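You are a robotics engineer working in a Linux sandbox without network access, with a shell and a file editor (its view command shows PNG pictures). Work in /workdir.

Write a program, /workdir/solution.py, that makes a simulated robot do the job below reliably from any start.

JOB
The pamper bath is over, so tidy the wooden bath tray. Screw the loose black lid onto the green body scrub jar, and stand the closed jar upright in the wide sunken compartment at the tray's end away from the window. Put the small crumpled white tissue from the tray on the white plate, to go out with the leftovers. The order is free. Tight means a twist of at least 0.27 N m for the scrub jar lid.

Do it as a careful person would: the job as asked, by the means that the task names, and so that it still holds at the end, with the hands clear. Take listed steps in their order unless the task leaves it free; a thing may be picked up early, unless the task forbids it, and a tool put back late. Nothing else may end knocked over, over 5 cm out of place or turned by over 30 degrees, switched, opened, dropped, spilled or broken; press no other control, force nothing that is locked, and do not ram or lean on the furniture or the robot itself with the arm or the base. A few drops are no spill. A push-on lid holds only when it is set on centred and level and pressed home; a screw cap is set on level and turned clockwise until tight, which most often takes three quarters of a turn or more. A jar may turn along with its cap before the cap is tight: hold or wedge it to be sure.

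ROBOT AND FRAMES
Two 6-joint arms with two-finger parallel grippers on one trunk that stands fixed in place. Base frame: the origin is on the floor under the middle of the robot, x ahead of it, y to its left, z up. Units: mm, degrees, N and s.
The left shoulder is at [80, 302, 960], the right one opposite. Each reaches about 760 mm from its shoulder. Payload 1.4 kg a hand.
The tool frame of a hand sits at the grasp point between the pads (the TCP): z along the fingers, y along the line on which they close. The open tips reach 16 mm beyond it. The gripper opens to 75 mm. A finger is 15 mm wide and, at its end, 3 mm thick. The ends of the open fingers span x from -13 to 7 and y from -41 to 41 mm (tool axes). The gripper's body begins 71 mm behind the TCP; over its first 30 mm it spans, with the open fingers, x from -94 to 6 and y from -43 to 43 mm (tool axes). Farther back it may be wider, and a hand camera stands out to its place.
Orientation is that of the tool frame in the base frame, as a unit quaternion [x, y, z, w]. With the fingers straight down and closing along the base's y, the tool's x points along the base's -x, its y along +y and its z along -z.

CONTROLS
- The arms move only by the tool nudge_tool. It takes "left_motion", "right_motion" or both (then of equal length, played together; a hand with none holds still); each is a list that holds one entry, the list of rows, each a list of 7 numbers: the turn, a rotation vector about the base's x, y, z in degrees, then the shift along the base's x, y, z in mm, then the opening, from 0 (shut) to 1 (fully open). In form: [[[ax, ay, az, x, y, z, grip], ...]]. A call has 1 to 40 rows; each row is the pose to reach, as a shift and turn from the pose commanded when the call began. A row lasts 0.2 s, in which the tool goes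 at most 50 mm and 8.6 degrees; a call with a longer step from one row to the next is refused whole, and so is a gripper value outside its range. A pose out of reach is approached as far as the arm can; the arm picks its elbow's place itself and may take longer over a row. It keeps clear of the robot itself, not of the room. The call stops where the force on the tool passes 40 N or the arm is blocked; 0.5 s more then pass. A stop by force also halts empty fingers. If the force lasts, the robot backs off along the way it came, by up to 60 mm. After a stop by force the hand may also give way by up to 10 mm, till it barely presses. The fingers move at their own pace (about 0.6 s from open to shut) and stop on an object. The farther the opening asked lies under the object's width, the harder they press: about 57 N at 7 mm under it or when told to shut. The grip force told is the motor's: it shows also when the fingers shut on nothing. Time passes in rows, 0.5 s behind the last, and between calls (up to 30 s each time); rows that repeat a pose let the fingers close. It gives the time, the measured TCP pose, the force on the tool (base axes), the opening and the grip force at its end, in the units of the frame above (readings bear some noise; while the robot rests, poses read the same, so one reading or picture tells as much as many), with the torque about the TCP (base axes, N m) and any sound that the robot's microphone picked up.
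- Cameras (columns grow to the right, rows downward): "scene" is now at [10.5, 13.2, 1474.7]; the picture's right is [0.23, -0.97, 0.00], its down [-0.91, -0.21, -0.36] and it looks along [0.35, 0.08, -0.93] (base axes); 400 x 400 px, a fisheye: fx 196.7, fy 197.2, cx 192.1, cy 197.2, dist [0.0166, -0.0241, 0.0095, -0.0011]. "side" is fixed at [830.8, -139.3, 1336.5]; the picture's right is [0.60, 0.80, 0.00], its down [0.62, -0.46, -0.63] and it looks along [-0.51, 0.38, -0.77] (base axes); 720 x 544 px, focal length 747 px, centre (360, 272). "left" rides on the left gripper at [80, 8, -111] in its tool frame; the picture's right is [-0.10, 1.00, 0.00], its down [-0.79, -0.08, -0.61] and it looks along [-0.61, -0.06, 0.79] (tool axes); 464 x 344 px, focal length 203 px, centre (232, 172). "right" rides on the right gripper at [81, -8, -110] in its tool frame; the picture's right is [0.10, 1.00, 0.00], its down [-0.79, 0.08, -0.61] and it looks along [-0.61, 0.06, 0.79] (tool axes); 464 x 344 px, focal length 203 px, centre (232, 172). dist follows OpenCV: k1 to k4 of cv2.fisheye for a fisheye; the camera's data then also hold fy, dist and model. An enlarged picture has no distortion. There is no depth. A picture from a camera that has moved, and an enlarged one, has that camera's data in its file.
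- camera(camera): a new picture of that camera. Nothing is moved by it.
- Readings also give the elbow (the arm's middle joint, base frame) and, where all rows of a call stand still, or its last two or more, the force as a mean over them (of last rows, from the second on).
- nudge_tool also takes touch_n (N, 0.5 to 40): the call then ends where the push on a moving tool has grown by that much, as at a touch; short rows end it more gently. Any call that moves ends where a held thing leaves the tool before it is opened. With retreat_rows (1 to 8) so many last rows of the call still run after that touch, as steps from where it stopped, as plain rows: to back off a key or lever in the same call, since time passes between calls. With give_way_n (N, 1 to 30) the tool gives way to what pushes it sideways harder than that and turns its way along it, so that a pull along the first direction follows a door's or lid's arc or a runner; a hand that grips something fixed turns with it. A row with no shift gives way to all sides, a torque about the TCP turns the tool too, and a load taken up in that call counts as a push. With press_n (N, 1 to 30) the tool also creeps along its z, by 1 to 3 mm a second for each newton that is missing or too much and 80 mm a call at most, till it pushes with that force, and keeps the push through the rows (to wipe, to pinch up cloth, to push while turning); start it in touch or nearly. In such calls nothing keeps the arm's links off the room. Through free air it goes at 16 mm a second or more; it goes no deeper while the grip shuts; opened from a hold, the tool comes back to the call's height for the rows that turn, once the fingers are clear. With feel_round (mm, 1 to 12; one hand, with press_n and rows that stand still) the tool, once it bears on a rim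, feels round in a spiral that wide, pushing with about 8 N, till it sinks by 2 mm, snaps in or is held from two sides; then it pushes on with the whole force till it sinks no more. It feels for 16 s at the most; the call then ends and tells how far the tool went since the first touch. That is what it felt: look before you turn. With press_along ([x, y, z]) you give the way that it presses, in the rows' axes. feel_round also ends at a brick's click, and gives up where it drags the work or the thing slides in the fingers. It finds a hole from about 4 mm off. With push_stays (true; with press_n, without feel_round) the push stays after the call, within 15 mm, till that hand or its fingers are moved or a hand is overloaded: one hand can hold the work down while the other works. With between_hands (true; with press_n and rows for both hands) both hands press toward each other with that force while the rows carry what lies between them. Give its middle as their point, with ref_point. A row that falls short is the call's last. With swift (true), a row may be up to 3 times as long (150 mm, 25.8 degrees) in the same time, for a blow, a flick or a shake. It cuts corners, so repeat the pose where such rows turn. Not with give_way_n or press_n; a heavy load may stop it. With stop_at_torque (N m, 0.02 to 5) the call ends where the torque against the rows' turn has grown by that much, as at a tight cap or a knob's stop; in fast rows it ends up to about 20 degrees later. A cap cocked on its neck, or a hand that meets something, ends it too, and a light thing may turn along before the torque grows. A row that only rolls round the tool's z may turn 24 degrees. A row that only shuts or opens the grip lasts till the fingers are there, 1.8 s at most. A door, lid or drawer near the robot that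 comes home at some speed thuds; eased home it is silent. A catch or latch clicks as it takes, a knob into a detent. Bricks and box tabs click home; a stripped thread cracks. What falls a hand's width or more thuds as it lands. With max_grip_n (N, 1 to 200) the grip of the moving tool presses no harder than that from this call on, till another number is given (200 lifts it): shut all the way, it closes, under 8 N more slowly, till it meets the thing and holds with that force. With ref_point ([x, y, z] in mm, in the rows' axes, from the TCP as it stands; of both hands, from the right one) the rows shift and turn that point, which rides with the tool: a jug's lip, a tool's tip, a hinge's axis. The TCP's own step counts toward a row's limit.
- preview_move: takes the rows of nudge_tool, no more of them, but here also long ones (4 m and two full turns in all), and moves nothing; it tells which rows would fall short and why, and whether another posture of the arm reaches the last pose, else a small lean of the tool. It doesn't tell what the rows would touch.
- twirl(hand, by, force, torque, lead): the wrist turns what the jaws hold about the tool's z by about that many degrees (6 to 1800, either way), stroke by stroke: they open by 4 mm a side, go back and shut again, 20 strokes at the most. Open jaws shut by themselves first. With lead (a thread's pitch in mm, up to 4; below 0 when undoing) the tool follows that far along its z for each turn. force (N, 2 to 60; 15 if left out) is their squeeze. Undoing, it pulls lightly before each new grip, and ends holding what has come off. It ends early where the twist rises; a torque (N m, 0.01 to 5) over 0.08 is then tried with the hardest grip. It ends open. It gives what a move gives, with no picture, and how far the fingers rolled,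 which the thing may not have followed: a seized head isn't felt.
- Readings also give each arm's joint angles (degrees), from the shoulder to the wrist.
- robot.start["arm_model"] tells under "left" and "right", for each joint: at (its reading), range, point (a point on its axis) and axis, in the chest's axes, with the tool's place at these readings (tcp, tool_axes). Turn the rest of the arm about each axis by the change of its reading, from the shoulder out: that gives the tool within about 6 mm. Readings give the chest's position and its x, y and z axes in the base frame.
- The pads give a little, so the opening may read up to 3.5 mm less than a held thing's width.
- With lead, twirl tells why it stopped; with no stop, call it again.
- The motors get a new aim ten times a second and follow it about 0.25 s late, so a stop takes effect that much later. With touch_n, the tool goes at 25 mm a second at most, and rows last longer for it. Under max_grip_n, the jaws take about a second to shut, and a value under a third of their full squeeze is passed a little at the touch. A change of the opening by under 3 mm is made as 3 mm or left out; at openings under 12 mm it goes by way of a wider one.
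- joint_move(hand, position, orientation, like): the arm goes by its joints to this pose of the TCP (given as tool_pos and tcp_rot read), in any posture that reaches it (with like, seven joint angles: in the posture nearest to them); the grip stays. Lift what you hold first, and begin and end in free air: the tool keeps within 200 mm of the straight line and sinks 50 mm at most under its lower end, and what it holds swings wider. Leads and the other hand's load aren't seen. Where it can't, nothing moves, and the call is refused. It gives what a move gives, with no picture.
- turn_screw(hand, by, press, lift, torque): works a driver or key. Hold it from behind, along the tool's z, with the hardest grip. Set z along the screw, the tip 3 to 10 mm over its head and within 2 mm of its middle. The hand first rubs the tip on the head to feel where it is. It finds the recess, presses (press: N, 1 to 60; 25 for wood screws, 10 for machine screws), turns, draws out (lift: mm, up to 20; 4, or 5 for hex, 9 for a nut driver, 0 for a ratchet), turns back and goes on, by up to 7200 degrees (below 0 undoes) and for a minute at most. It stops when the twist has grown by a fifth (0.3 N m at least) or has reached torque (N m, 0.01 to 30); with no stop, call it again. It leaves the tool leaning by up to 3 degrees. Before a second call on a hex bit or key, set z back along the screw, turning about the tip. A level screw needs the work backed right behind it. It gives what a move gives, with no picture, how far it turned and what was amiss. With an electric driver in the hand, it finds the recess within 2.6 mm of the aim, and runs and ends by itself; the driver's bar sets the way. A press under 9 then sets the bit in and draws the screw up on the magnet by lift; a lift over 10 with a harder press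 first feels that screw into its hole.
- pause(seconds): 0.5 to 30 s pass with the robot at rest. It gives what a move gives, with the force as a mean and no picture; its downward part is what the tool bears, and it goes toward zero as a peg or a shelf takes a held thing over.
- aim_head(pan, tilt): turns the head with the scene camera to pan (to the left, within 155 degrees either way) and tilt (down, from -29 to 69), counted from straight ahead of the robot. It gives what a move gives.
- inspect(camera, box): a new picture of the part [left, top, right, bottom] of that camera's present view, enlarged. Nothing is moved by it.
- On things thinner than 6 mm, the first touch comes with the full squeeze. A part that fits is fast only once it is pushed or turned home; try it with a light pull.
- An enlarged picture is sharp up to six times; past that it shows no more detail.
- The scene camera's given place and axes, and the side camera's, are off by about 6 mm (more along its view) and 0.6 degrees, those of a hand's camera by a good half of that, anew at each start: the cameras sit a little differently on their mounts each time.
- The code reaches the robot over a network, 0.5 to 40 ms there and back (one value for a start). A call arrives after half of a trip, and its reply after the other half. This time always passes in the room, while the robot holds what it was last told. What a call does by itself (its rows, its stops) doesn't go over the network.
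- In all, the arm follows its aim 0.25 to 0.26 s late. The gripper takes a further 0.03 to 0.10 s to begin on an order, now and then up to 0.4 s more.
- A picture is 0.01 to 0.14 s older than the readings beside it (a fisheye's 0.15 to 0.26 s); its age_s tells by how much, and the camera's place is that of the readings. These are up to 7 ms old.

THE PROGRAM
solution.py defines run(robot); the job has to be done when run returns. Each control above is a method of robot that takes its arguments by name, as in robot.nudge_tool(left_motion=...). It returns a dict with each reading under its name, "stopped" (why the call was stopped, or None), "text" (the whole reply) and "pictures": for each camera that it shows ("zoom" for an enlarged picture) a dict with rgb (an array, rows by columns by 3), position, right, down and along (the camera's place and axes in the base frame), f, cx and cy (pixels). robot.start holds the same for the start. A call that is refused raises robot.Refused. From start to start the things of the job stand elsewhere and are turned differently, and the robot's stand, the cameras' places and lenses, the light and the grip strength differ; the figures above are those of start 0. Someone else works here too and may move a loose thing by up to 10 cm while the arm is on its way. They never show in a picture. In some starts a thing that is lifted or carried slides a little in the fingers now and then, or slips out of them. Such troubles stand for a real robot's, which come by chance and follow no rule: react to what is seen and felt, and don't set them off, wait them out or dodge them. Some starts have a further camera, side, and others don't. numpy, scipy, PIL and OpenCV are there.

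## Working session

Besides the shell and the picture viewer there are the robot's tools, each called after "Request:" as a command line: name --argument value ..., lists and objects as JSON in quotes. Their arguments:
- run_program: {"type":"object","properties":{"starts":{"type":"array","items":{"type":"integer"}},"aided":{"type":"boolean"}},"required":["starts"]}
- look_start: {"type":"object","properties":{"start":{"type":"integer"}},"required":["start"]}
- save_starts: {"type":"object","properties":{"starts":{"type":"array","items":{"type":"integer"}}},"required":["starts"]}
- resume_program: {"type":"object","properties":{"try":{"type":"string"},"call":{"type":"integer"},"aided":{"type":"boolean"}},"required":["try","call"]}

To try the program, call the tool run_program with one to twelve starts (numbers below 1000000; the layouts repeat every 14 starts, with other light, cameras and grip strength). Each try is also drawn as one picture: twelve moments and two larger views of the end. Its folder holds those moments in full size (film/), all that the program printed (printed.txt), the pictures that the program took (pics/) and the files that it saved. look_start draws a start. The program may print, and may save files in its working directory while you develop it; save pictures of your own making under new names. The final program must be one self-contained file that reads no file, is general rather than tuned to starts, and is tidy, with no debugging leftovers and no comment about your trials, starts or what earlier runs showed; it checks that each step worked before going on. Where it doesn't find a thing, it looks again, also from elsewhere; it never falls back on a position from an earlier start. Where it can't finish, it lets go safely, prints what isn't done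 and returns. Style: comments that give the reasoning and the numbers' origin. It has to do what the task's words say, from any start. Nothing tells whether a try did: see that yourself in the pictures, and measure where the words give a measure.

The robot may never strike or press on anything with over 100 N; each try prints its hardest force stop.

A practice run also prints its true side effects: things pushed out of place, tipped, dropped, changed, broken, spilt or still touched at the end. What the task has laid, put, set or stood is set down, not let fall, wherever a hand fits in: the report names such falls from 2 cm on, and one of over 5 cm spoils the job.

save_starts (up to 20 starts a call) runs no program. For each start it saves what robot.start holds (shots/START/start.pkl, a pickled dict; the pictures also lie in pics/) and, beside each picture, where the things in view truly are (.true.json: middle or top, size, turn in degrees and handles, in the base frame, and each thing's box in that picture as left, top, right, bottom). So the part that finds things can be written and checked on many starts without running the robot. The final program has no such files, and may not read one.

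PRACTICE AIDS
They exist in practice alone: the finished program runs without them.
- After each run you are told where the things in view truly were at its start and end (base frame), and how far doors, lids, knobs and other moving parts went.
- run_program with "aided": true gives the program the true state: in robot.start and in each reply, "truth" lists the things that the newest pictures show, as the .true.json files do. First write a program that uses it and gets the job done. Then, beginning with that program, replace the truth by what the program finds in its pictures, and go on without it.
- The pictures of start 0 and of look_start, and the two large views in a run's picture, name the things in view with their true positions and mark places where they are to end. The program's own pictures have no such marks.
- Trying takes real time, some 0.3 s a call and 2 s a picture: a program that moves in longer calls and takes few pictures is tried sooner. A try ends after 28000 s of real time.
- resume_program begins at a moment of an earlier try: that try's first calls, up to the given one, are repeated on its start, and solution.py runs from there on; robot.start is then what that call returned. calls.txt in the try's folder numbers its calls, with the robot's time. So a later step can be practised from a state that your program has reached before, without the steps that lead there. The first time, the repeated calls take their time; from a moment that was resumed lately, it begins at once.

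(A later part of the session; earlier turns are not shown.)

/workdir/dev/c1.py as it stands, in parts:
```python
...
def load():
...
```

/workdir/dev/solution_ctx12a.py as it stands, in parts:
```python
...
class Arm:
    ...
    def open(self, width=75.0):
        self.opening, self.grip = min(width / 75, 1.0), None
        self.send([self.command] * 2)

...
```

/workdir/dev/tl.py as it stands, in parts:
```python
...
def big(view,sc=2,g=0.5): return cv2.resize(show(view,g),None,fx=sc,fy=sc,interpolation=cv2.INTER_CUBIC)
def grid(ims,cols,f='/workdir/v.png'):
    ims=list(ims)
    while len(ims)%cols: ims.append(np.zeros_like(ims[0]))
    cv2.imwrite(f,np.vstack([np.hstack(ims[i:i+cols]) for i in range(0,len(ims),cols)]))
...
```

Request:
run_program --starts '[7021,7022,7023,7024,7025,7026,7027]' --aided false

```text
start 7021: the program ran to its end; ended at 261 s after 144 calls; force stops 0; side effects: none; picture: runs/075_start7021/film.png
truly, at the start (base frame, mm): body scrub jar middle [402.0, 207.0, 629.0], turned -143.0 degrees; bath tray's end compartment top [368.0, 99.0, 570.0], turned -45.0 degrees; crumpled tissue middle [594.0, 436.0, 604.0], turned -15.0 degrees; snack plate middle [573.0, 273.0, 598.0], turned -45.0 degrees; scrub jar lid middle [481.0, 142.0, 595.0], turned -45.0 degrees; orange slice middle [651.0, 405.0, 733.0], turned -51.0 degrees; crumpled wrapper middle [560.0, 399.0, 599.0], turned -35.0 degrees; wine glass middle [662.0, 416.0, 697.0], turned -45.0 degrees; lime slice middle [662.0, 417.0, 721.0], turned -50.0 degrees; orange slice middle [672.0, 426.0, 722.0], turned -44.0 degrees
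truly, at the end (base frame, mm): body scrub jar middle [373.0, 99.0, 611.0], turned 123.0 degrees; bath tray's end compartment top [368.0, 99.0, 570.0], turned -45.0 degrees; crumpled tissue middle [551.0, 290.0, 609.0], turned -3.0 degrees; snack plate middle [573.0, 273.0, 598.0], turned -45.0 degrees; crumpled wrapper middle [560.0, 400.0, 599.0], turned -34.0 degrees; orange slice middle [651.0, 405.0, 733.0], turned -51.0 degrees; wine glass middle [662.0, 416.0, 697.0], turned -45.0 degrees; lime slice middle [662.0, 417.0, 721.0], turned -50.0 degrees; orange slice middle [672.0, 426.0, 722.0], turned -44.0 degrees; scrub jar lid middle [373.0, 99.0, 648.0], turned -42.0 degrees
truly, parts that move: wire book rest turns from 0 (shut) to 35 (open) degrees: -0 at the start, -0 to -0 on the way, -0 at the end
The lid is tight: the turning hand reads 0.61 N m, the holding hand 0.38.
Done: closing the scrub jar and standing it in the end compartment.
Done: putting the tissue on the plate.

start 7022: the program ran to its end; ended at 262 s after 145 calls; force stops 0; side effects: none; picture: runs/075_start7022/film.png
truly, at the start (base frame, mm): body scrub jar middle [456.0, 178.0, 629.0], turned 50.0 degrees; bath tray's end compartment top [403.0, 64.0, 570.0], turned -45.0 degrees; crumpled tissue middle [629.0, 400.0, 604.0], turned -15.0 degrees; snack plate middle [608.0, 238.0, 598.0], turned -45.0 degrees; crumpled wrapper middle [595.0, 364.0, 599.0], turned -35.0 degrees; scrub jar lid middle [516.0, 106.0, 595.0], turned -45.0 degrees; orange slice middle [686.0, 369.0, 733.0], turned -51.0 degrees; wine glass middle [697.0, 381.0, 697.0], turned -45.0 degrees; lime slice middle [698.0, 381.0, 721.0], turned -50.0 degrees; orange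 slice middle [708.0, 390.0, 722.0], turned -44.0 degrees; bath tray middle [625.0, 286.0, 580.0], turned -45.0 degrees; chocolate bar middle [656.0, 271.0, 604.0], turned -56.0 degrees; cheese slice middle [642.0, 200.0, 606.0], turned -33.0 degrees; cheese slice middle [640.0, 201.0, 602.0], turned -38.0 degrees
truly, at the end (base frame, mm): body scrub jar middle [407.0, 62.0, 611.0], turned -41.0 degrees; bath tray's end compartment top [403.0, 64.0, 570.0], turned -45.0 degrees; crumpled tissue middle [600.0, 246.0, 609.0], turned -20.0 degrees; snack plate middle [608.0, 238.0, 598.0], turned -45.0 degrees; scrub jar lid middle [407.0, 62.0, 647.0], turned -43.0 degrees
truly, parts that move: wire book rest turns from 0 (shut) to 35 (open) degrees: -0 at the start, -0 to -0 on the way, -0 at the end
The lid is tight: the turning hand reads 0.82 N m, the holding hand 0.61.
Done: closing the scrub jar and standing it in the end compartment.
Done: putting the tissue on the plate.

start 7023: the program ran to its end; ended at 256 s after 138 calls; force stops 0; side effects: none; picture: runs/075_start7023/film.png
truly, at the start (base frame, mm): body scrub jar middle [399.0, 200.0, 629.0], turned 70.0 degrees; bath tray's end compartment top [368.0, 99.0, 570.0], turned -45.0 degrees; crumpled tissue middle [594.0, 436.0, 604.0], turned -15.0 degrees; snack plate middle [573.0, 273.0, 598.0], turned -45.0 degrees; orange slice middle [651.0, 405.0, 733.0], turned -51.0 degrees; scrub jar lid middle [481.0, 142.0, 595.0], turned -45.0 degrees; wine glass middle [662.0, 416.0, 697.0], turned -45.0 degrees; crumpled wrapper middle [560.0, 399.0, 599.0], turned -35.0 degrees; lime slice middle [662.0, 417.0, 721.0], turned -50.0 degrees; orange slice middle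 [672.0, 426.0, 722.0], turned -44.0 degrees; chocolate bar middle [621.0, 306.0, 604.0], turned -56.0 degrees; cheese slice middle [606.0, 235.0, 606.0], turned -33.0 degrees; cheese slice middle [605.0, 236.0, 602.0], turned -38.0 degrees; bath tray middle [590.0, 321.0, 580.0], turned -45.0 degrees
truly, at the end (base frame, mm): body scrub jar middle [372.0, 98.0, 611.0], turned -28.0 degrees; bath tray's end compartment top [368.0, 99.0, 570.0], turned -45.0 degrees; crumpled tissue middle [558.0, 284.0, 609.0], turned -30.0 degrees; snack plate middle [573.0, 273.0, 598.0], turned -45.0 degrees; crumpled wrapper middle [560.0, 399.0, 599.0], turned -35.0 degrees; orange slice middle [651.0, 404.0, 735.0], turned -52.0 degrees; wine glass middle [662.0, 416.0, 697.0], turned -45.0 degrees; lime slice middle [662.0, 417.0, 721.0], turned -50.0 degrees; scrub jar lid middle [372.0, 98.0, 648.0], turned -47.0 degrees; orange slice middle [672.0, 426.0, 722.0], turned -44.0 degrees
truly, parts that move: wire book rest turns from 0 (shut) to 35 (open) degrees: -0 at the start, -0 to -0 on the way, -0 at the end
The lid is tight: the turning hand reads 0.64 N m, the holding hand 0.45.
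Done: closing the scrub jar and standing it in the end compartment.
Done: putting the tissue on the plate.

start 7024: the program ran to its end; ended at 257 s after 142 calls; force stops 0; side effects: none; picture: runs/075_start7024/film.png
truly, at the start (base frame, mm): body scrub jar middle [468.0, 123.0, 629.0], turned -49.0 degrees; bath tray's end compartment top [438.0, 28.0, 570.0], turned -45.0 degrees; crumpled tissue middle [665.0, 365.0, 604.0], turned -15.0 degrees; snack plate middle [643.0, 203.0, 598.0], turned -45.0 degrees; scrub jar lid middle [552.0, 71.0, 595.0], turned -45.0 degrees; crumpled wrapper middle [631.0, 328.0, 599.0], turned -35.0 degrees; orange slice middle [722.0, 334.0, 733.0], turned -51.0 degrees; wine glass middle [732.0, 345.0, 697.0], turned -45.0 degrees; lime slice middle [733.0, 346.0, 721.0], turned -50.0 degrees; orange slice middle [743.0, 355.0, 722.0], turned -44.0 degrees; chocolate bar middle [691.0, 235.0, 604.0], turned -56.0 degrees; bath tray middle [660.0, 251.0, 580.0], turned -45.0 degrees
truly, at the end (base frame, mm): body scrub jar middle [440.0, 30.0, 611.0], turned -142.0 degrees; bath tray's end compartment top [438.0, 28.0, 570.0], turned -45.0 degrees; crumpled tissue middle [631.0, 212.0, 609.0], turned -10.0 degrees; snack plate middle [643.0, 203.0, 598.0], turned -45.0 degrees; scrub jar lid middle [440.0, 30.0, 648.0], turned -43.0 degrees
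truly, parts that move: wire book rest turns from 0 (shut) to 35 (open) degrees: -0 at the start, -0 to -0 on the way, -0 at the end
The lid is tight: the turning hand reads 0.62 N m, the holding hand 0.44.
Done: closing the scrub jar and standing it in the end compartment.
Done: putting the tissue on the plate.

start 7025: the program ran to its end; ended at 266 s after 147 calls; force stops 0; side effects: lime slice was pushed out of place; picture: runs/075_start7025/film.png
truly, at the start (base frame, mm): body scrub jar middle [417.0, 174.0, 629.0], turned 61.0 degrees; bath tray's end compartment top [403.0, 64.0, 570.0], turned -45.0 degrees; crumpled tissue middle [629.0, 400.0, 604.0], turned -15.0 degrees; snack plate middle [608.0, 238.0, 598.0], turned -45.0 degrees; orange slice middle [687.0, 369.0, 733.0], turned -52.0 degrees; wine glass middle [697.0, 380.0, 697.0], turned -45.0 degrees; lime slice middle [698.0, 381.0, 721.0], turned -50.0 degrees; crumpled wrapper middle [595.0, 363.0, 599.0], turned -35.0 degrees; orange slice middle [708.0, 390.0, 722.0], turned -44.0 degrees; scrub jar lid middle [516.0, 106.0, 595.0], turned -45.0 degrees; chocolate bar middle [656.0, 270.0, 604.0], turned -56.0 degrees; bath tray middle [625.0, 286.0, 580.0], turned -45.0 degrees; cheese slice middle [642.0, 200.0, 606.0], turned -33.0 degrees; cheese slice middle [640.0, 201.0, 602.0], turned -38.0 degrees
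truly, at the end (base frame, mm): body scrub jar middle [410.0, 63.0, 611.0], turned -33.0 degrees; bath tray's end compartment top [403.0, 64.0, 570.0], turned -45.0 degrees; crumpled tissue middle [593.0, 253.0, 609.0], turned -5.0 degrees; snack plate middle [608.0, 238.0, 598.0], turned -45.0 degrees; scrub jar lid middle [410.0, 63.0, 648.0], turned -42.0 degrees
truly, parts that move: wire book rest turns from 0 (shut) to 35 (open) degrees: -0 at the start, -0 to -0 on the way, -0 at the end
The lid is tight: the turning hand reads 0.63 N m, the holding hand 0.36.
Done: closing the scrub jar and standing it in the end compartment.
Done: putting the tissue on the plate.

start 7026: the program ran to its end; ended at 270 s after 150 calls; force stops 0; side effects: none; picture: runs/075_start7026/film.png
truly, at the start (base frame, mm): body scrub jar middle [438.0, 153.0, 629.0], turned -137.0 degrees; bath tray's end compartment top [403.0, 64.0, 570.0], turned -45.0 degrees; crumpled tissue middle [629.0, 400.0, 604.0], turned -15.0 degrees; snack plate middle [608.0, 238.0, 598.0], turned -45.0 degrees; scrub jar lid middle [516.0, 106.0, 595.0], turned -45.0 degrees; crumpled wrapper middle [595.0, 363.0, 599.0], turned -35.0 degrees; orange slice middle [687.0, 369.0, 733.0], turned -52.0 degrees; wine glass middle [697.0, 380.0, 697.0], turned -45.0 degrees; lime slice middle [698.0, 381.0, 721.0], turned -50.0 degrees; chocolate bar middle [656.0, 270.0, 604.0], turned -56.0 degrees; cheese slice middle [642.0, 200.0, 606.0], turned -33.0 degrees; cheese slice middle [640.0, 201.0, 602.0], turned -38.0 degrees; orange slice middle [708.0, 390.0, 722.0], turned -44.0 degrees; bath tray middle [625.0, 286.0, 580.0], turned -45.0 degrees
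truly, at the end (base frame, mm): body scrub jar middle [401.0, 65.0, 611.0], turned 133.0 degrees; bath tray's end compartment top [403.0, 64.0, 570.0], turned -45.0 degrees; crumpled tissue middle [598.0, 239.0, 609.0], turned -20.0 degrees; snack plate middle [608.0, 238.0, 598.0], turned -45.0 degrees; scrub jar lid middle [401.0, 65.0, 647.0], turned -45.0 degrees
truly, parts that move: wire book rest turns from 0 (shut) to 35 (open) degrees: -0 at the start, -0 to -0 on the way, -0 at the end
The lid is tight: the turning hand reads 0.80 N m, the holding hand 0.58.
Done: closing the scrub jar and standing it in the end compartment.
Done: putting the tissue on the plate.

start 7027: the program ran to its end; ended at 271 s after 148 calls; force stops 0; side effects: none; picture: runs/075_start7027/film.png
truly, at the start (base frame, mm): body scrub jar middle [391.0, 204.0, 629.0], turned 22.0 degrees; bath tray's end compartment top [368.0, 99.0, 570.0], turned -45.0 degrees; crumpled tissue middle [594.0, 436.0, 604.0], turned -15.0 degrees; snack plate middle [573.0, 273.0, 598.0], turned -45.0 degrees; orange slice middle [651.0, 404.0, 733.0], turned -52.0 degrees; wine glass middle [662.0, 416.0, 697.0], turned -45.0 degrees; lime slice middle [662.0, 416.0, 721.0], turned -50.0 degrees; crumpled wrapper middle [560.0, 399.0, 599.0], turned -35.0 degrees; orange slice middle [672.0, 426.0, 722.0], turned -44.0 degrees; chocolate bar middle [621.0, 306.0, 604.0], turned -56.0 degrees; bath tray middle [590.0, 321.0, 580.0], turned -45.0 degrees; cheese slice middle [606.0, 235.0, 606.0], turned -33.0 degrees; cheese slice middle [605.0, 236.0, 602.0], turned -38.0 degrees; scrub jar lid middle [481.0, 141.0, 595.0], turned -45.0 degrees; soap bar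 middle [752.0, 397.0, 610.0], turned -48.0 degrees; soap dish middle [752.0, 397.0, 593.0], turned -48.0 degrees
truly, at the end (base frame, mm): body scrub jar middle [369.0, 101.0, 611.0], turned -70.0 degrees; bath tray's end compartment top [368.0, 99.0, 570.0], turned -45.0 degrees; crumpled tissue middle [555.0, 289.0, 609.0], turned -1.0 degrees; snack plate middle [573.0, 273.0, 598.0], turned -45.0 degrees; crumpled wrapper middle [560.0, 399.0, 599.0], turned -35.0 degrees; orange slice middle [651.0, 404.0, 733.0], turned -52.0 degrees; wine glass middle [662.0, 416.0, 697.0], turned -45.0 degrees; lime slice middle [662.0, 416.0, 721.0], turned -50.0 degrees; orange slice middle [672.0, 426.0, 722.0], turned -44.0 degrees
truly, parts that move: wire book rest turns from 0 (shut) to 35 (open) degrees: -0 at the start, -0 to -0 on the way, -0 at the end
The lid is tight: the turning hand reads 0.64 N m, the holding hand 0.48.
Done: closing the scrub jar and standing it in the end compartment.
Done: putting the tissue on the plate.
```

View /workdir/runs/075_start7025/film.png

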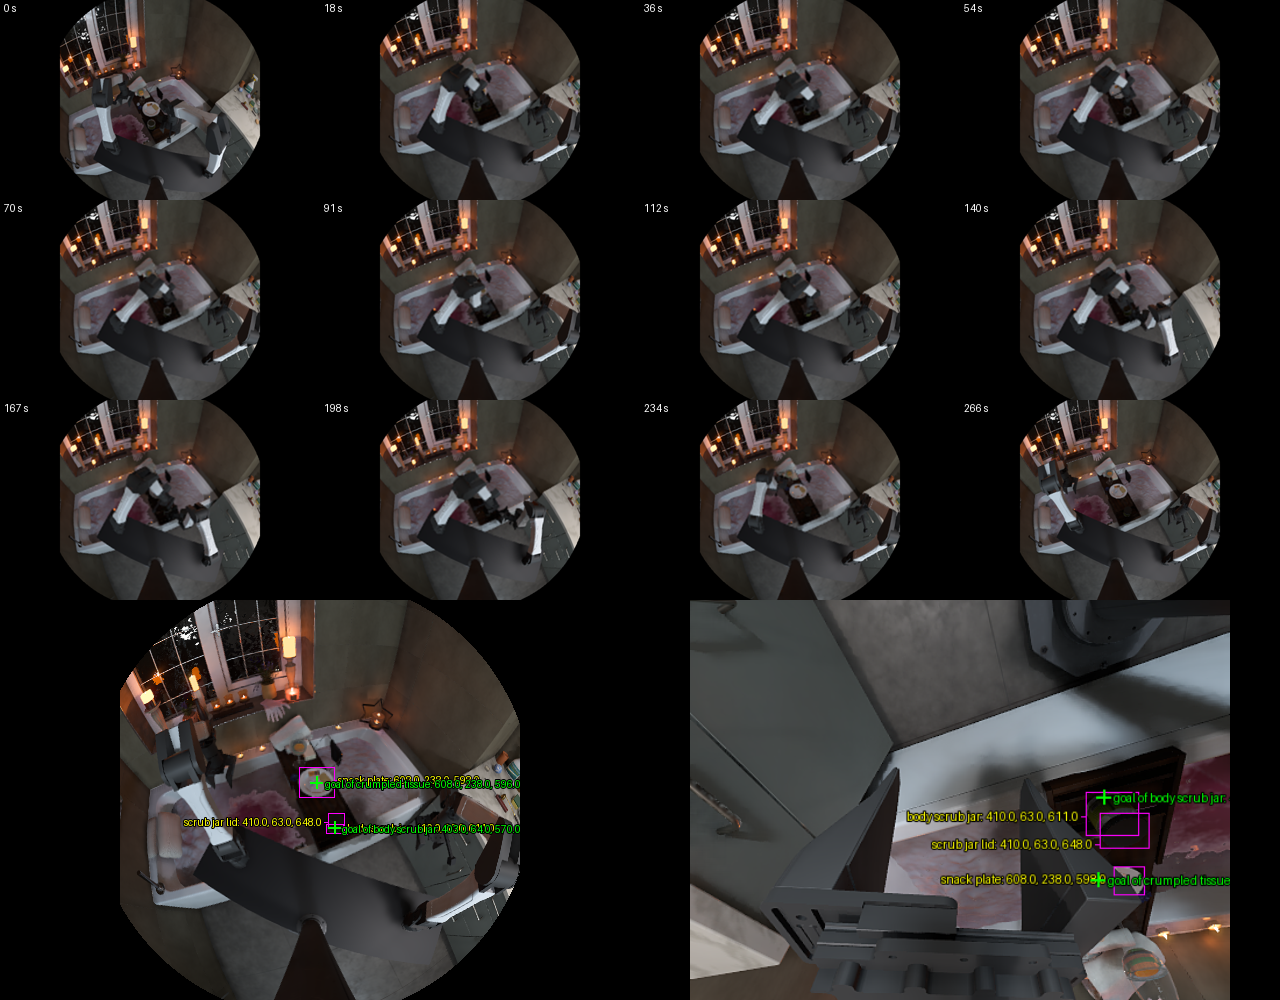

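```bash
cd /workdir && ls runs/075_start7025 runs/075_start7025/film && ls runs/075_start7025/pics | head -100 | tr '\n' ' ' && cut -c1-170 runs/075_start7025/calls.txt | head -20; cat dev/z15.py; cat dev/dbg.py
```

```text
runs/075_start7025:
calls.txt
film
film.png
pics
printed.txt
solution.py

runs/075_start7025/film:
00_0s.png
01_18s.png
02_36s.png
03_54s.png
04_70s.png
05_91s.png
06_112s.png
07_140s.png
08_167s.png
09_198s.png
10_234s.png
11_266s.png
000_left.json 000_left.png 000_right.json 000_right.png 000_scene.json 000_scene.png 000_side.json 000_side.png 001_zoom.json 001_zoom.png 003_zoom.json 003_zoom.png 007_zoom.json 007_zoom.png 010_left.json 010_left.png 012_left.json 012_left.png 013_zoom.json 013_zoom.png 017_zoom.json 017_zoom.png 027_zoom.json 027_zoom.png 030_left.json 030_left.png 031_zoom.json 031_zoom.png 042_left.json 042_left.png 043_zoom.json 043_zoom.png 047_left.json 047_left.png 048_zoom.json 048_zoom.png 051_zoom.json 051_zoom.png 060_zoom.json 060_zoom.png 065_zoom.json 065_zoom.png 066_left.json 066_left.png 077_zoom.json 077_zoom.png 085_zoom.json 085_zoom.png 089_left.json 089_left.png 090_zoom.json 090_zoom.png 094_zoom.json 094_zoom.png 096_zoom.json 096_zoom.png 131_left.json 131_left.png 132_zoom.json 132_zoom.png 143_left.json 143_left.png 144_zoom.json 144_zoom.png 150_zoom.json 150_zoom.png 153_left.json 153_left.png 155_left.json 155_left.png 157_left.json 157_left.png 158_zoom.json 158_zoom.png 160_left.json 160_left.png 161_zoom.json 161_zoom.png 170_left.json 170_left.png 178_left.json 178_left.png 1 0.1 s inspect
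2 3.3 s nudge_tool
3 3.4 s inspect
4 5.8 s nudge_tool
5 6.9 s aim_head
6 7.0 s inspect
7 13.1 s nudge_tool
8 13.1 s camera
9 16.4 s nudge_tool
10 16.4 s camera
11 16.4 s inspect
12 18.2 s nudge_tool
13 20.2 s nudge_tool
14 20.2 s inspect
15 21.8 s nudge_tool
16 23.3 s nudge_tool
17 24.8 s nudge_tool
18 27.2 s nudge_tool
19 29.0 s nudge_tool
20 29.9 s nudge_tool
from tl import *
from collections import Counter
C=Counter(); N=0
for d in sorted(sum((glob.glob(f'/workdir/runs/{r}_start*') for r in sys.argv[1:]),[])):
    try: T=pickle.load(open(f'{d}/trace.pkl','rb'))
    except Exception: continue
    last={}; out=[]; N+=1
    for t in T:
        for n,L in t['truth'].items():
            if not any(w in n for w in ('lime','orange','glass')) and n!='bath tray': continue
            key=n[:4]+str(int(L['size'][0])); cur=np.r_[L['centre'],L['tilt']]
            if key in last and np.abs(cur-last[key][0]).max()>1.5:
                w=[w for w in t['who'] if w not in('send','follow','go','settle','track')][-2:]
                out.append(f"{t['n']}({t['n']-last[key][1]}):{key}:{'>'.join(w)}:{np.abs(cur-last[key][0])[:3].max():.0f}/{cur[3]-last[key][0][3]:.0f}")
            last[key]=(cur,t['n'])
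    if out: print(d.split('/')[-1],*out)
print(N)


# ================= development only =================
import os, pickle, sys, traceback
np.set_printoptions(precision=1, suppress=True, linewidth=200)
def stack(): return [f.name for f in traceback.extract_stack()[:-2] if f.name not in ('<lambda>', 'drive', 'run', '<module>', '_run_module_as_main', '_run_code', 'main', 'tried', 'attempt', '_run', 'run_path')]
class Spy:
    def __init__(s, robot, inject):
        s.r, s.start, s.Refused, s.n, s.truth, s.inject = robot, robot.start, robot.Refused, 0, {}, list(inject)
        s.note(robot.start)
    def note(s, rep):
        for t in rep.get('truth') or []: s.truth[t['name']] = t
    def slip(s, kw, who):
        """dev injection: (names in the stack, how many such calls to pass, share of the rows, opening)"""
        if not s.inject or 'left_motion' not in kw: return None
        names, skip, share, mode = s.inject[0]
        if not all(n in who for n in names): return None
        if skip: s.inject[0] = (names, skip - 1, share, mode); return None
        s.inject.pop(0); rows = kw['left_motion'][0]; k = max(1, int(len(rows) * share))
        print('   INJECT', names, share, mode)
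        s.r.nudge_tool(left_motion=[rows[:k]]); s.r.nudge_tool(left_motion=[[[0] * 6 + [1.0]] * 2]); s.n += 2
        if mode == 'up': s.r.nudge_tool(left_motion=[[[0, 0, 0, 0, 0, z, 1.0] for z in (3, 8, 14, 20, 25)]]); s.n += 1
        rep = s.r.nudge_tool(left_motion=[[[0] * 6 + [0.0]] * 2]); rep['stopped'] = 'injected: the held thing left the tool'
        return rep
    def __getattr__(s, name):
        if name.startswith('__'): raise AttributeError(name)
        f = getattr(s.r, name)
        def call(**kw):
            who = stack()[-8:]
            rep = s.slip(kw, who) or f(**kw); s.n += 1; s.note(rep); s.last = rep
            if 'left_tool_pos' in rep: TRACE.append(dict(n=s.n, name=name, who=who, kw={k: v for k, v in kw.items() if 'motion' not in k}, truth={t['name']: t for t in rep.get('truth') or []}, tool=BENCH and (BENCH.left.skew, BENCH.left.offset), **{k: v for k, v in rep.items() if k not in ('pictures', 'truth')}))
            if rep.get('stopped'): print('   STOP', s.n, '>'.join(who), rep['stopped'][:90])
            for line in rep['text'].split('\n'):
                if any(w in line.lower() for w in ('sound', 'heard', 'thud', 'click', 'crack', 'slid', 'slip')): print('   TEXT', s.n, line[:200])
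            return rep
        return call
SPY = None; BENCH = None; SHOTS = []; TRACE = []
def true_tray():
    c = np.array(SPY.truth["bath tray's end compartment"]['top']); k = round((c[0] - 368) / 35.36)
    return Tray(np.array([589.8 + 35.36 * k, 320.8 - 35.36 * k, 0]) - 402.8 * level(45), 45)
def tru(name):
    t = SPY.truth.get(name)
    return 'n/a' if not t or "bath tray's end compartment" not in SPY.truth else f"{true_tray().local(np.array(t['centre']))} t{t['tilt']}"
def loc(p): return None if p is None or BENCH.tray is None else BENCH.tray.local(p)
def armtxt(A): return f"{A.side[0].upper()} {loc(A.position)} h{A.heading:.0f} w{A.read('grip_width'):.1f}"
_init = Bench.__init__
def init(self, robot):
    global BENCH
    _init(self, robot); BENCH = self
Bench.__init__ = init
_look = Bench.seen
def seen(self, arm, picture):
    v = _look(self, arm, picture)
    if not SHOTS or SHOTS[-1]['picture'] is not picture:
        who = [w for w in stack() if w not in ('look', 'register', 'close_up', 'work', 'close_jar')]
        SHOTS.append(dict(picture=picture, n=SPY.n, where=who[-1], who=who))
        print(f"  [{len(SHOTS)-1}] c{SPY.n} {'>'.join(who[-2:])}", armtxt(arm), *(('| tis', tru('crumpled tissue'), 'plate', tru('snack plate')) if {'take', 'put'} & set(who) else ('| jar', tru('body scrub jar'), 'lid', tru('scrub jar lid'))))
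    SHOTS[-1].update(arm={k: x for k, x in arm.__dict__.items() if k not in ('robot', 'reply', 'chain', 'other')}, reply={k: x for k, x in arm.reply.items() if k != 'pictures'}, truth=dict(SPY.truth), bench={k: x for k, x in self.__dict__.items() if k in ('plate', 'jar', 'lid', 'tissue', 'glass')}, tray=(self.tray.end, self.tray.heading))
    return v
Bench.seen = seen
_cor = Arm.correct
def correct(self, r, s):
    _cor(self, r, s)
    if np.any(r): print('     corr', r, s, f"m{sys._getframe(1).f_locals.get('match', 0):.2f}")
Arm.correct = correct
def wrapfind(name):
    f = globals()[name]
    def g(*a, **k):
        r = f(*a, **k); caller = sys._getframe(1).f_code.co_name
        if BENCH.tray is not None and not caller.startswith(('find_', 'fit_')):
            if not isinstance(r, tuple): print('     ' + name, f'{r:.2f}')
            elif not isinstance(r[0], tuple): print('     ' + name, loc(r[0]), f'{r[1]:.2f}')
            elif caller.startswith(('see_held', 'hold_jar')): print('     ' + name, 'dev', BENCH.tray.axes @ (r[0][0] - a[1]), (BENCH.tray.axes @ (r[0][1] - a[2]) * 57)[:2], f'{r[1]:.2f}')
            else: print('     ' + name, loc(r[0][0]), (BENCH.tray.axes @ r[0][1] * 57)[:2], f'{r[1]:.2f}')
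        return r
    globals()[name] = g
for _n in 'find_mouth fit_lying_lid fit_raised_lid find_tissue find_wrapper fit_label fit_closed_jar find_jar tissue_on_plate find_plate find_lid'.split(): wrapfind(_n)
_tw = Arm.twist
def twist(self, p, a):
    r = _tw(self, p, a)
    print(f'{r:.2f}', end=' ' if self.side == 'left' else f' h{BENCH.left.heading:.0f} | ')
    return r
Arm.twist = twist
_run = run
def drive(robot, inject=()):
    global SPY
    SPY = Spy(robot, inject)
    try: _run(SPY)
    except Exception: print('CRASH', traceback.format_exc()[-900:])
    print('END call', SPY.n, 't', SPY.last.get('time_s'))
    pickle.dump((SPY.start, SHOTS), open('shots.pkl', 'wb')); pickle.dump(TRACE, open('trace.pkl', 'wb'))
    print(' ' * 2500)
```

```bash
cd /workdir && cat runs/075_start7025/pics/012_left.json | head -c 900; echo; cat > dev/g1.py <<'EOF'
# crop the glass out of every picture of a run
import sys, glob, json, numpy as np, cv2
d=sys.argv[1]; G=np.array([float(x) for x in sys.argv[2].split(',')])
tiles=[]
for j in sorted(glob.glob(d+'/pics/*.json')):
    c=json.load(open(j))
    if 'dist' in c and c.get('model'): continue
    im=cv2.imread(j[:-5]+'.png')
    if im is None or 'position' not in c: continue
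    A=np.array([c['right'],c['down'],c['along']]); l=A@(G-np.array(c['position']))
    if l[2]<20: continue
    p=np.array([c['cx'],c['cy']])+c['f']*l[:2]/l[2]; r=c['f']*75/l[2]
    if not(0<p[0]<im.shape[1] and 0<p[1]<im.shape[0]): continue
    s=110/r; M=np.array([[s,0,110-s*p[0]],[0,s,110-s*p[1]]])
    t=cv2.warpAffine(im,M,(220,220),flags=cv2.INTER_CUBIC); t=(255*(t/255)**0.7).astype(np.uint8)
    cv2.putText(t,j.split('/')[-1][:-5],(2,14),0,0.5,(0,255,0),1); tiles.append(t)
n=6
while len(tiles)%n: tiles.append(np.zeros_like(tiles[0]))
cv2.imwrite('/workdir/v.png',np.vstack([np.hstack(tiles[i:i+n]) for i in range(0,len(tiles),n)]))
EOF
python3 dev/g1.py runs/075_start7025 697,380,725
```

```text
{"position": [335.7, 258.3, 795.8], "right": [0.7966, 0.6007, 0.0689], "down": [0.2904, -0.4802, 0.8277], "along": [0.5303, -0.6392, -0.5569], "f": 203.2, "cx": 232.0, "cy": 172.0, "age_s": 0.031}
```

View /workdir/v.png

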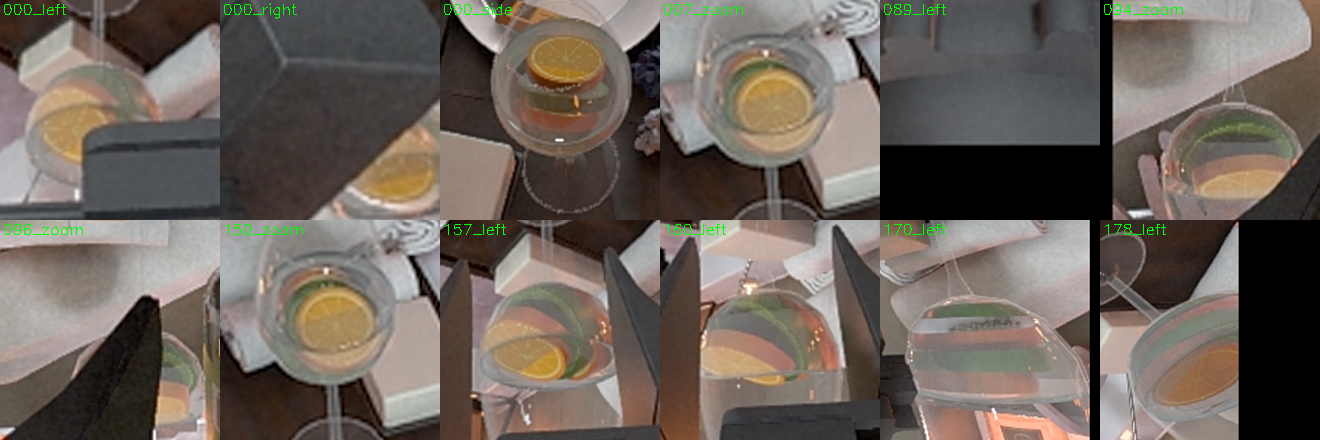

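```bash
cd /workdir; tail -32 runs/075_start7025/calls.txt; cat dev/e1.py; ls runs | tail -22; for r in runs/06[6-9]* runs/07[0-3]*; do echo == $r; head -c 1200 $r/printed.txt; done
```

```text
116 201.2 s camera
117 201.3 s inspect
118 206.7 s nudge_tool
119 208.4 s nudge_tool
120 213.3 s nudge_tool
121 214.3 s aim_head
122 214.3 s inspect
123 220.4 s nudge_tool
124 220.4 s camera
125 223.7 s nudge_tool
126 223.7 s camera
127 227.1 s nudge_tool
128 227.1 s camera
129 227.1 s inspect
130 230.8 s nudge_tool
131 230.8 s camera
132 231.1 s inspect
133 233.7 s nudge_tool
134 236.8 s nudge_tool
135 239.7 s nudge_tool
136 242.5 s nudge_tool
137 245.5 s nudge_tool
138 248.3 s nudge_tool
139 248.3 s camera
140 250.5 s nudge_tool
141 253.1 s nudge_tool
142 254.2 s nudge_tool
143 257.4 s nudge_tool
144 259.7 s nudge_tool
145 262.5 s nudge_tool
146 262.5 s camera
147 266.3 s nudge_tool
import numpy as np
VARIANT = 'base'
def show(tag, r):
    T = {t['name'][:9] + str(int(t.get('size', [0])[0])): t for t in r.get('truth') or []}
    print(tag, r['time_s'], 'w', r['left_grip_width'], 'gf', r['left_grip_force'], [T[k]['tilt'] for k in sorted(T) if k[:4] in ('lime', 'oran')])
def run(robot):
    r = robot.start; show('start', r)
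    hold = lambda g, n=2: [[[0] * 6 + [g]] * n]
    if VARIANT == 'base':
        show('shut', robot.nudge_tool(left_motion=hold(0.0), max_grip_n=6))
    elif VARIANT == 'steps':
        for w in range(48, 14, -4):
            r = robot.nudge_tool(left_motion=hold(w / 75), max_grip_n=6)
            if w < 37: show(f'to{w}', r)
    elif VARIANT == 'ramp':
        show('ramp', robot.nudge_tool(left_motion=[[[0] * 6 + [w / 75] for w in range(48, 14, -3)]], max_grip_n=6))
    elif VARIANT.startswith('n'):
        show('shut', robot.nudge_tool(left_motion=hold(0.0), max_grip_n=float(VARIANT[1:])))
    show('lift', robot.nudge_tool(left_motion=[[[0, 0, 0, 0, 0, z, 0.0] for z in (2, 6, 12, 18, 24, 28, 28)]]))
065_start50
065_start52
065_start54
065_start56
065_start57
066_start54
067_start54
068_start54
069_start54
070_start25
071_start54
072_start25
073_start51
074_start56
074_start57
075_start7021
075_start7022
075_start7023
075_start7024
075_start7025
075_start7026
075_start7027
== runs/066_start54
Traceback (most recent call last):
  File "solution.py", line 8, in run
    r = robot.start; show('start', r)
                     ~~~~^^^^^^^^^^^^
  File "solution.py", line 4, in show
    T = {t['name'][:9] + str(int(t['size'][0])): t for t in r.get('truth') or []}
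                                 ~^^^^^^^^
KeyError: 'size'
== runs/067_start54
start 273.7 w 53.9 gf 0.1 F [-3.9, 0.4, 3.1] z [626.7, 392.9, 597.7] {'crumpled 42': (629, 400, 604, -15, 0), 'lime slic64': (698, 381, 721, -50, 55), 'orange sl58': (708, 390, 722, -44, 55), 'orange sl54': (686, 369, 733, -51, 32)}
shut 276.4 w 24.9 gf 5.8 F [-3.0, -0.5, 3.5] z [626.2, 393.4, 596.3] {'crumpled 42': (629, 398, 604, -12, 0), 'lime slic64': (696, 379, 721, -53, 43), 'orange sl58': (711, 392, 725, -43, 43), 'orange sl54': (686, 368, 737, -54, 17)}
lift 278.4 w 24.9 gf 6.4 F [1.4, 1.3, -3.8] z [621.1, 392.0, 614.5] {'crumpled 42': (624, 397, 621, -12, 0), 'lime slic64': (696, 379, 721, -53, 43), 'orange sl54': (686, 368, 737, -54, 17), 'orange sl58': (711, 392, 725, -43, 43)}
== runs/068_start54
start 273.7 w 53.9 gf 0.1 F [-3.9, 0.4, 3.1] z [626.7, 392.9, 597.7] {'crumpled 42': (629, 400, 604, -15, 0), 'lime slic64': (698, 381, 721, -50, 55), 'orange sl58': (708, 390, 722, -44, 55), 'orange sl54': (686, 369, 733, -51, 32)}
to48 274.9 w 48.0 gf 0.1 F [-4.0, 0.3, 4.6] z [626.8, 392.7, 597.5] {'crumpled 42': (629, 400, 604, -15, 0), 'lime slic64': (698, 381, 721, -50, 55), 'orange sl58': (708, 390, 722, -44, 55), 'orange sl54': (686, 369, 733, -51, 32)}
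to44 275.8 w 44.0 gf 0.1 F [-2.8, 0.1, 3.6] z [626.3, 392.5, 596.3] {'crumpled 42': (629, 400, 604, -15, 0), 'lime slic64': (698, 381, 721, -50, 55), 'orange sl58': (708, 390, 722, -44, 55), 'orange sl54': (686, 369, 733, -51, 32)}
to40 276.9 w 40.0 gf 0.0 F [-2.5, 0.8, 2.4] z [626.3, 392.4, 596.3] {'crumpled 42': (629, 400, 604, -15, 0), 'lime slic64': (698, 381, 721, -50, 55), 'orange sl58': (708, 390, 722, -44, 55), 'orange sl54': (686, 369, 733, -51, 32)}
to36 277.8 w 36.1 gf 0.1 F [-2.3, 0.6, 2.3] z [626.3, 392.3, 596.2] {'crumpled 42': (629, 399, 604, -13, 0), 'lime slic64': (698, 381, 721, -50, 55), 'orange sl58': (708, 390, 722, -44, 55), 'orange sl54': (686, 369, 733, -51, 32)}
to32 278.7 w 31.9 gf 0.4 F [-2.0, 0.3, == runs/069_start54
start 273.7 w 53.9 gf 0.1 [55, 32, 55]
shut 276.2 w 26.6 gf 3.1 [43, 17, 43]
lift 278.2 w 26.8 gf 3.8 [43, 16, 43]
== runs/070_start25
start 226.2 w 54.0 gf 0.0 [55, 32, 55]
shut 229.2 w 25.6 gf 3.1 [55, 32, 55]
lift 231.1 w 25.6 gf 2.6 [55, 32, 55]
== runs/071_start54
start 273.7 w 53.9 gf 0.1 [55, 32, 55]
ramp 277.3 w 24.9 gf 6.0 [43, 17, 43]
lift 279.2 w 24.9 gf 6.4 [43, 17, 43]
== runs/072_start25
start 226.2 w 54.0 gf 0.0 [55, 32, 55]
ramp 229.7 w 24.9 gf 5.1 [55, 32, 55]
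lift 231.6 w 24.9 gf 4.7 [55, 32, 55]
== runs/073_start51
start 250.1 w 54.1 gf 0.0 [55, 32, 55]
ramp 253.6 w 25.0 gf 6.9 [55, 29, 55]
lift 255.6 w 25.0 gf 6.3 [55, 29, 55]
```

```bash
cd /workdir && cat runs/068_start54/printed.txt | cut -c1-260; cat > dev/f1.py <<'EOF'
import numpy as np
VARIANT = 'base'
def show(tag, r):
    T = {t['name'][:9] + str(int(t.get('size', [0])[0])): t for t in r.get('truth') or []}
    tis = [t for k, t in T.items() if k.startswith('crumpled 4')]
    print(tag, r['time_s'], 'w', r['left_grip_width'], 'gf', r['left_grip_force'], 'F', r['left_ft_force'], r['left_tool_pos'], [T[k]['tilt'] for k in sorted(T) if k[:4] in ('lime', 'oran')], [(t['centre'], t['tilt'], t.get('turn')) for t in tis])
def run(robot):
    r = robot.start; show('start', r)
    print([t for t in r['truth'] if 'tissue' in t['name'] or 'lime' in t['name']], r['left_tcp_rot'])
    hold = lambda g, n=2: [[[0] * 6 + [g]] * n]
    if VARIANT == 'base':
        show('shut', robot.nudge_tool(left_motion=hold(0.0), max_grip_n=6))
    show('lift', robot.nudge_tool(left_motion=[[[0, 0, 0, 0, 0, z, 0.0] for z in (2, 6, 12, 18, 24, 28, 28)]]))
EOF
cp dev/f1.py solution.py
```

```text
start 273.7 w 53.9 gf 0.1 F [-3.9, 0.4, 3.1] z [626.7, 392.9, 597.7] {'crumpled 42': (629, 400, 604, -15, 0), 'lime slic64': (698, 381, 721, -50, 55), 'orange sl58': (708, 390, 722, -44, 55), 'orange sl54': (686, 369, 733, -51, 32)}
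to48 274.9 w 48.0 gf 0.1 F [-4.0, 0.3, 4.6] z [626.8, 392.7, 597.5] {'crumpled 42': (629, 400, 604, -15, 0), 'lime slic64': (698, 381, 721, -50, 55), 'orange sl58': (708, 390, 722, -44, 55), 'orange sl54': (686, 369, 733, -51, 32)}
to44 275.8 w 44.0 gf 0.1 F [-2.8, 0.1, 3.6] z [626.3, 392.5, 596.3] {'crumpled 42': (629, 400, 604, -15, 0), 'lime slic64': (698, 381, 721, -50, 55), 'orange sl58': (708, 390, 722, -44, 55), 'orange sl54': (686, 369, 733, -51, 32)}
to40 276.9 w 40.0 gf 0.0 F [-2.5, 0.8, 2.4] z [626.3, 392.4, 596.3] {'crumpled 42': (629, 400, 604, -15, 0), 'lime slic64': (698, 381, 721, -50, 55), 'orange sl58': (708, 390, 722, -44, 55), 'orange sl54': (686, 369, 733, -51, 32)}
to36 277.8 w 36.1 gf 0.1 F [-2.3, 0.6, 2.3] z [626.3, 392.3, 596.2] {'crumpled 42': (629, 399, 604, -13, 0), 'lime slic64': (698, 381, 721, -50, 55), 'orange sl58': (708, 390, 722, -44, 55), 'orange sl54': (686, 369, 733, -51, 32)}
to32 278.7 w 31.9 gf 0.4 F [-2.0, 0.3, 2.2] z [626.1, 392.9, 596.2] {'crumpled 42': (629, 398, 604, -13, 2), 'lime slic64': (698, 381, 721, -50, 55), 'orange sl58': (708, 390, 722, -44, 55), 'orange sl54': (686, 369, 733, -51, 32)}
to28 279.6 w 28.4 gf 1.9 F [-2.1, -0.2, 3.1] z [626.3, 392.5, 596.0] {'crumpled 42': (629, 398, 604, -13, 2), 'lime slic64': (698, 381, 721, -50, 55), 'orange sl58': (708, 390, 722, -44, 55), 'orange sl54': (686, 369, 735, -52, 29)}
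to24 281.4 w 23.5 gf 8.9 F [0.4, 0.6, -1.0] z [626.4, 392.9, 596.3] {'crumpled 42': (629, 397, 604, -12, 0), 'lime slic64': (698, 381, 721, -50, 55), 'orange sl58': (708, 390, 722, -44, 55), 'orange sl54': (686, 369, 735, -52, 29)}
to20 282.3 w 23.5 gf 8.9 F [-0.1, -0.9, -0.5] z [626.4, 392.9, 596.2] {'crumpled 42': (629, 397, 604, -12, 0), 'lime slic64': (698, 381, 721, -50, 55), 'orange sl58': (708, 390, 722, -44, 55), 'orange sl54': (686, 369, 735, -52, 29)}
to16 283.2 w 23.5 gf 8.6 F [-0.3, 0.2, 0.5] z [626.4, 392.9, 596.2] {'crumpled 42': (629, 397, 604, -12, 0), 'lime slic64': (698, 381, 721, -50, 55), 'orange sl58': (708, 390, 722, -44, 55), 'orange sl54': (686, 369, 735, -52, 29)}
lift 285.1 w 23.5 gf 8.6 F [2.1, 0.8, -2.6] z [623.5, 392.6, 616.7] {'crumpled 42': (626, 397, 624, -12, 0), 'lime slic64': (698, 381, 721, -50, 55), 'orange sl54': (686, 369, 735, -52, 29), 'orange sl58': (708, 390, 722, -44, 55)}
```

Request:
resume_program --try "075_start7025" --call 134 --aided true

```text
start 7025: the program ran to its end; ended at 242 s after 2 calls; force stops 0; side effects: lime slice was pushed out of place; tissue is still touched; picture: runs/076_start7025/film.png
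truly, at the start (base frame, mm): body scrub jar middle [417.0, 174.0, 629.0], turned 61.0 degrees; bath tray's end compartment top [403.0, 64.0, 570.0], turned -45.0 degrees; crumpled tissue middle [629.0, 400.0, 604.0], turned -15.0 degrees; snack plate middle [608.0, 238.0, 598.0], turned -45.0 degrees; orange slice middle [687.0, 369.0, 733.0], turned -52.0 degrees; wine glass middle [697.0, 380.0, 697.0], turned -45.0 degrees; lime slice middle [698.0, 381.0, 721.0], turned -50.0 degrees; crumpled wrapper middle [595.0, 363.0, 599.0], turned -35.0 degrees; orange slice middle [708.0, 390.0, 722.0], turned -44.0 degrees; scrub jar lid middle [516.0, 106.0, 595.0], turned -45.0 degrees; chocolate bar middle [656.0, 270.0, 604.0], turned -56.0 degrees; bath tray middle [625.0, 286.0, 580.0], turned -45.0 degrees; cheese slice middle [642.0, 200.0, 606.0], turned -33.0 degrees; cheese slice middle [640.0, 201.0, 602.0], turned -38.0 degrees
truly, at the end (base frame, mm): body scrub jar middle [410.0, 63.0, 611.0], turned -33.0 degrees; bath tray's end compartment top [403.0, 64.0, 570.0], turned -45.0 degrees; crumpled tissue middle [623.0, 396.0, 619.0], turned -9.0 degrees; snack plate middle [608.0, 238.0, 598.0], turned -45.0 degrees; crumpled wrapper middle [595.0, 363.0, 599.0], turned -35.0 degrees; bath tray middle [625.0, 286.0, 580.0], turned -45.0 degrees; orange slice middle [697.0, 378.0, 719.0], turned -44.0 degrees; wine glass middle [697.0, 380.0, 697.0], turned -45.0 degrees; lime slice middle [692.0, 373.0, 729.0], turned -55.0 degrees; chocolate bar middle [656.0, 270.0, 604.0], turned -56.0 degrees; orange slice middle [688.0, 368.0, 739.0], turned -53.0 degrees; soap bar middle [787.0, 361.0, 610.0], turned -48.0 degrees; soap dish middle [787.0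, 361.0, 593.0], turned -48.0 degrees; cheese slice middle [640.0, 201.0, 602.0], turned -38.0 degrees; cheese slice middle [642.0, 200.0, 606.0], turned -33.0 degrees; rolled flannel middle [809.0, 447.0, 611.0], its own corners [[745.0, 489.0, 623.0], [762.0, 499.0, 617.0], [784.0, 515.0, 590.0], [771.0, 508.0, 590.0]], 15% lying open
truly, parts that move: wire book rest turns from 0 (shut) to 35 (open) degrees: -0 at the start, -0 to -0 on the way, -0 at the end
start 236.8 w 53.8 gf 0.0 F [-3.3, -0.3, 3.6] [620.6, 400.7, 620.2] [55, 29, 55] [([629.0, 400.0, 604.0], 0, None)]
[{'name': 'crumpled tissue', 'centre': [629.0, 400.0, 604.0], 'size': [42.0, 30.0, 32.0], 'yaw': -15.0, 'tilt': 0, 'foot_top_z': [588.0, 620.0]}, {'name': 'lime slice', 'centre': [698.0, 381.0, 721.0], 'size': [64.0, 64.0, 10.0], 'yaw': -50.0, 'tilt': 55, 'foot_top_z': [688.0, 755.0]}] [0.065, 0.865, 0.007, 0.497]
shut 239.7 w 25.0 gf 4.6 F [-2.7, -0.9, 2.9] [620.0, 400.4, 619.2] [10, 9, 10] [([628.0, 397.0, 604.0], 0, None)]
lift 241.6 w 25.0 gf 4.5 F [2.0, 1.2, -3.3] [616.2, 398.5, 635.2] [5, 5, 5] [([623.0, 396.0, 619.0], 0, None)]
```

```bash
cd /workdir; cat > dev/f1.py <<'EOF'
import numpy as np
VARIANT = 'steps'
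def show(tag, r):
    T = {t['name'][:9] + str(int(t.get('size', [0])[0])): t for t in r.get('truth') or []}
    tis = [t for k, t in T.items() if k.startswith('crumpled 4')]
    print(tag, r['time_s'], 'w', r['left_grip_width'], 'gf', r['left_grip_force'], [T[k]['tilt'] for k in sorted(T) if k[:4] in ('lime', 'oran')], *[(*map(int, t['centre']), int(t['yaw']), t['tilt']) for t in tis])
def run(robot):
    r = robot.start; show('start', r)
    hold = lambda g, n=2: [[[0] * 6 + [g]] * n]
    if VARIANT == 'base':
        show('shut', robot.nudge_tool(left_motion=hold(0.0), max_grip_n=6))
    if VARIANT == 'steps':
        for w in (44, 40, 37, 34, 31, 28, 25):
            show(f'to{w}', robot.nudge_tool(left_motion=hold(w / 75), max_grip_n=6))
        show('wait', robot.nudge_tool(left_motion=hold(w / 75, 20)))
        for k in range(6):
            show('open', robot.nudge_tool(left_motion=hold(54 / 75)))
            show('shut', robot.nudge_tool(left_motion=hold(0.0), max_grip_n=6))
EOF
cp dev/f1.py solution.py
```

```text
(no output)
```

Request:
resume_program --try "075_start7025" --call 134 --aided true

```text
start 7025: the program ran to its end; ended at 278 s after 20 calls; force stops 0; side effects: tissue is still touched; picture: runs/077_start7025/film.png
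truly, at the start (base frame, mm): body scrub jar middle [417.0, 174.0, 629.0], turned 61.0 degrees; bath tray's end compartment top [403.0, 64.0, 570.0], turned -45.0 degrees; crumpled tissue middle [629.0, 400.0, 604.0], turned -15.0 degrees; snack plate middle [608.0, 238.0, 598.0], turned -45.0 degrees; orange slice middle [687.0, 369.0, 733.0], turned -52.0 degrees; wine glass middle [697.0, 380.0, 697.0], turned -45.0 degrees; lime slice middle [698.0, 381.0, 721.0], turned -50.0 degrees; crumpled wrapper middle [595.0, 363.0, 599.0], turned -35.0 degrees; orange slice middle [708.0, 390.0, 722.0], turned -44.0 degrees; scrub jar lid middle [516.0, 106.0, 595.0], turned -45.0 degrees; chocolate bar middle [656.0, 270.0, 604.0], turned -56.0 degrees; bath tray middle [625.0, 286.0, 580.0], turned -45.0 degrees; cheese slice middle [642.0, 200.0, 606.0], turned -33.0 degrees; cheese slice middle [640.0, 201.0, 602.0], turned -38.0 degrees
truly, at the end (base frame, mm): body scrub jar middle [410.0, 63.0, 611.0], turned -33.0 degrees; bath tray's end compartment top [403.0, 64.0, 570.0], turned -45.0 degrees; crumpled tissue middle [626.0, 397.0, 604.0], turned 0.0 degrees; snack plate middle [608.0, 238.0, 598.0], turned -45.0 degrees; crumpled wrapper middle [594.0, 358.0, 599.0], turned -34.0 degrees; bath tray middle [625.0, 286.0, 580.0], turned -45.0 degrees; chocolate bar middle [656.0, 270.0, 604.0], turned -56.0 degrees; lime slice middle [696.0, 379.0, 721.0], turned -51.0 degrees; wine glass middle [697.0, 380.0, 697.0], turned -45.0 degrees; orange slice middle [709.0, 392.0, 724.0], turned -42.0 degrees; orange slice middle [687.0, 368.0, 738.0], turned -54.0 degrees; soap bar middle [787.0, 361.0, 610.0], turned -48.0 degrees; soap dish middle [787.0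, 361.0, 593.0], turned -48.0 degrees; rolled flannel middle [809.0, 447.0, 611.0], its own corners [[745.0, 489.0, 623.0], [762.0, 499.0, 617.0], [784.0, 515.0, 590.0], [771.0, 508.0, 590.0]], 15% lying open; cheese slice middle [640.0, 201.0, 602.0], turned -38.0 degrees; cheese slice middle [642.0, 200.0, 606.0], turned -34.0 degrees
start 236.8 w 53.8 gf 0.0 [55, 29, 55] (629, 400, 604, -15, 0)
to44 238.1 w 44.1 gf 0.0 [55, 29, 55] (629, 400, 604, -15, 0)
to40 239.2 w 40.2 gf 0.1 [55, 29, 55] (629, 400, 604, -15, 0)
to37 240.1 w 35.9 gf 0.1 [55, 29, 55] (629, 400, 604, -15, 0)
to34 241.6 w 35.1 gf 0.0 [55, 29, 55] (628, 398, 604, -7, 0)
to31 242.7 w 30.8 gf 0.2 [55, 29, 55] (628, 398, 604, -7, 0)
to28 243.6 w 27.3 gf 1.3 [55, 28, 55] (628, 398, 604, -6, 0)
to25 249.3 w 26.1 gf 3.2 [55, 28, 55] (628, 398, 604, -6, 0)
wait 253.9 w 26.1 gf 2.7 [55, 28, 55] (628, 397, 604, -6, 0)
open 255.0 w 54.2 gf 0.1 [55, 28, 55] (628, 398, 604, -6, 0)
shut 257.5 w 24.2 gf 10.0 [55, 28, 55] (627, 398, 604, -2, 0)
open 258.6 w 54.2 gf 0.1 [55, 28, 55] (627, 398, 604, -2, 0)
shut 261.3 w 23.8 gf 13.6 [43, 17, 43] (627, 398, 604, -2, 0)
open 262.4 w 53.8 gf 0.2 [43, 16, 43] (627, 398, 604, -3, 0)
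shut 265.9 w 22.2 gf 8.2 [43, 16, 43] (627, 398, 604, -3, 0)
open 267.0 w 54.2 gf 0.1 [43, 16, 43] (627, 398, 604, -3, 0)
shut 269.9 w 24.6 gf 3.4 [43, 16, 43] (627, 398, 604, -3, 0)
open 271.0 w 53.8 gf 0.1 [43, 16, 43] (627, 398, 604, -3, 0)
shut 274.4 w 22.2 gf 8.0 [43, 16, 43] (626, 398, 604, 0, 1)
open 275.5 w 54.2 gf 0.1 [43, 16, 43] (626, 398, 604, 0, 0)
shut 278.1 w 24.6 gf 11.0 [43, 16, 43] (626, 397, 604, 0, 0)
```

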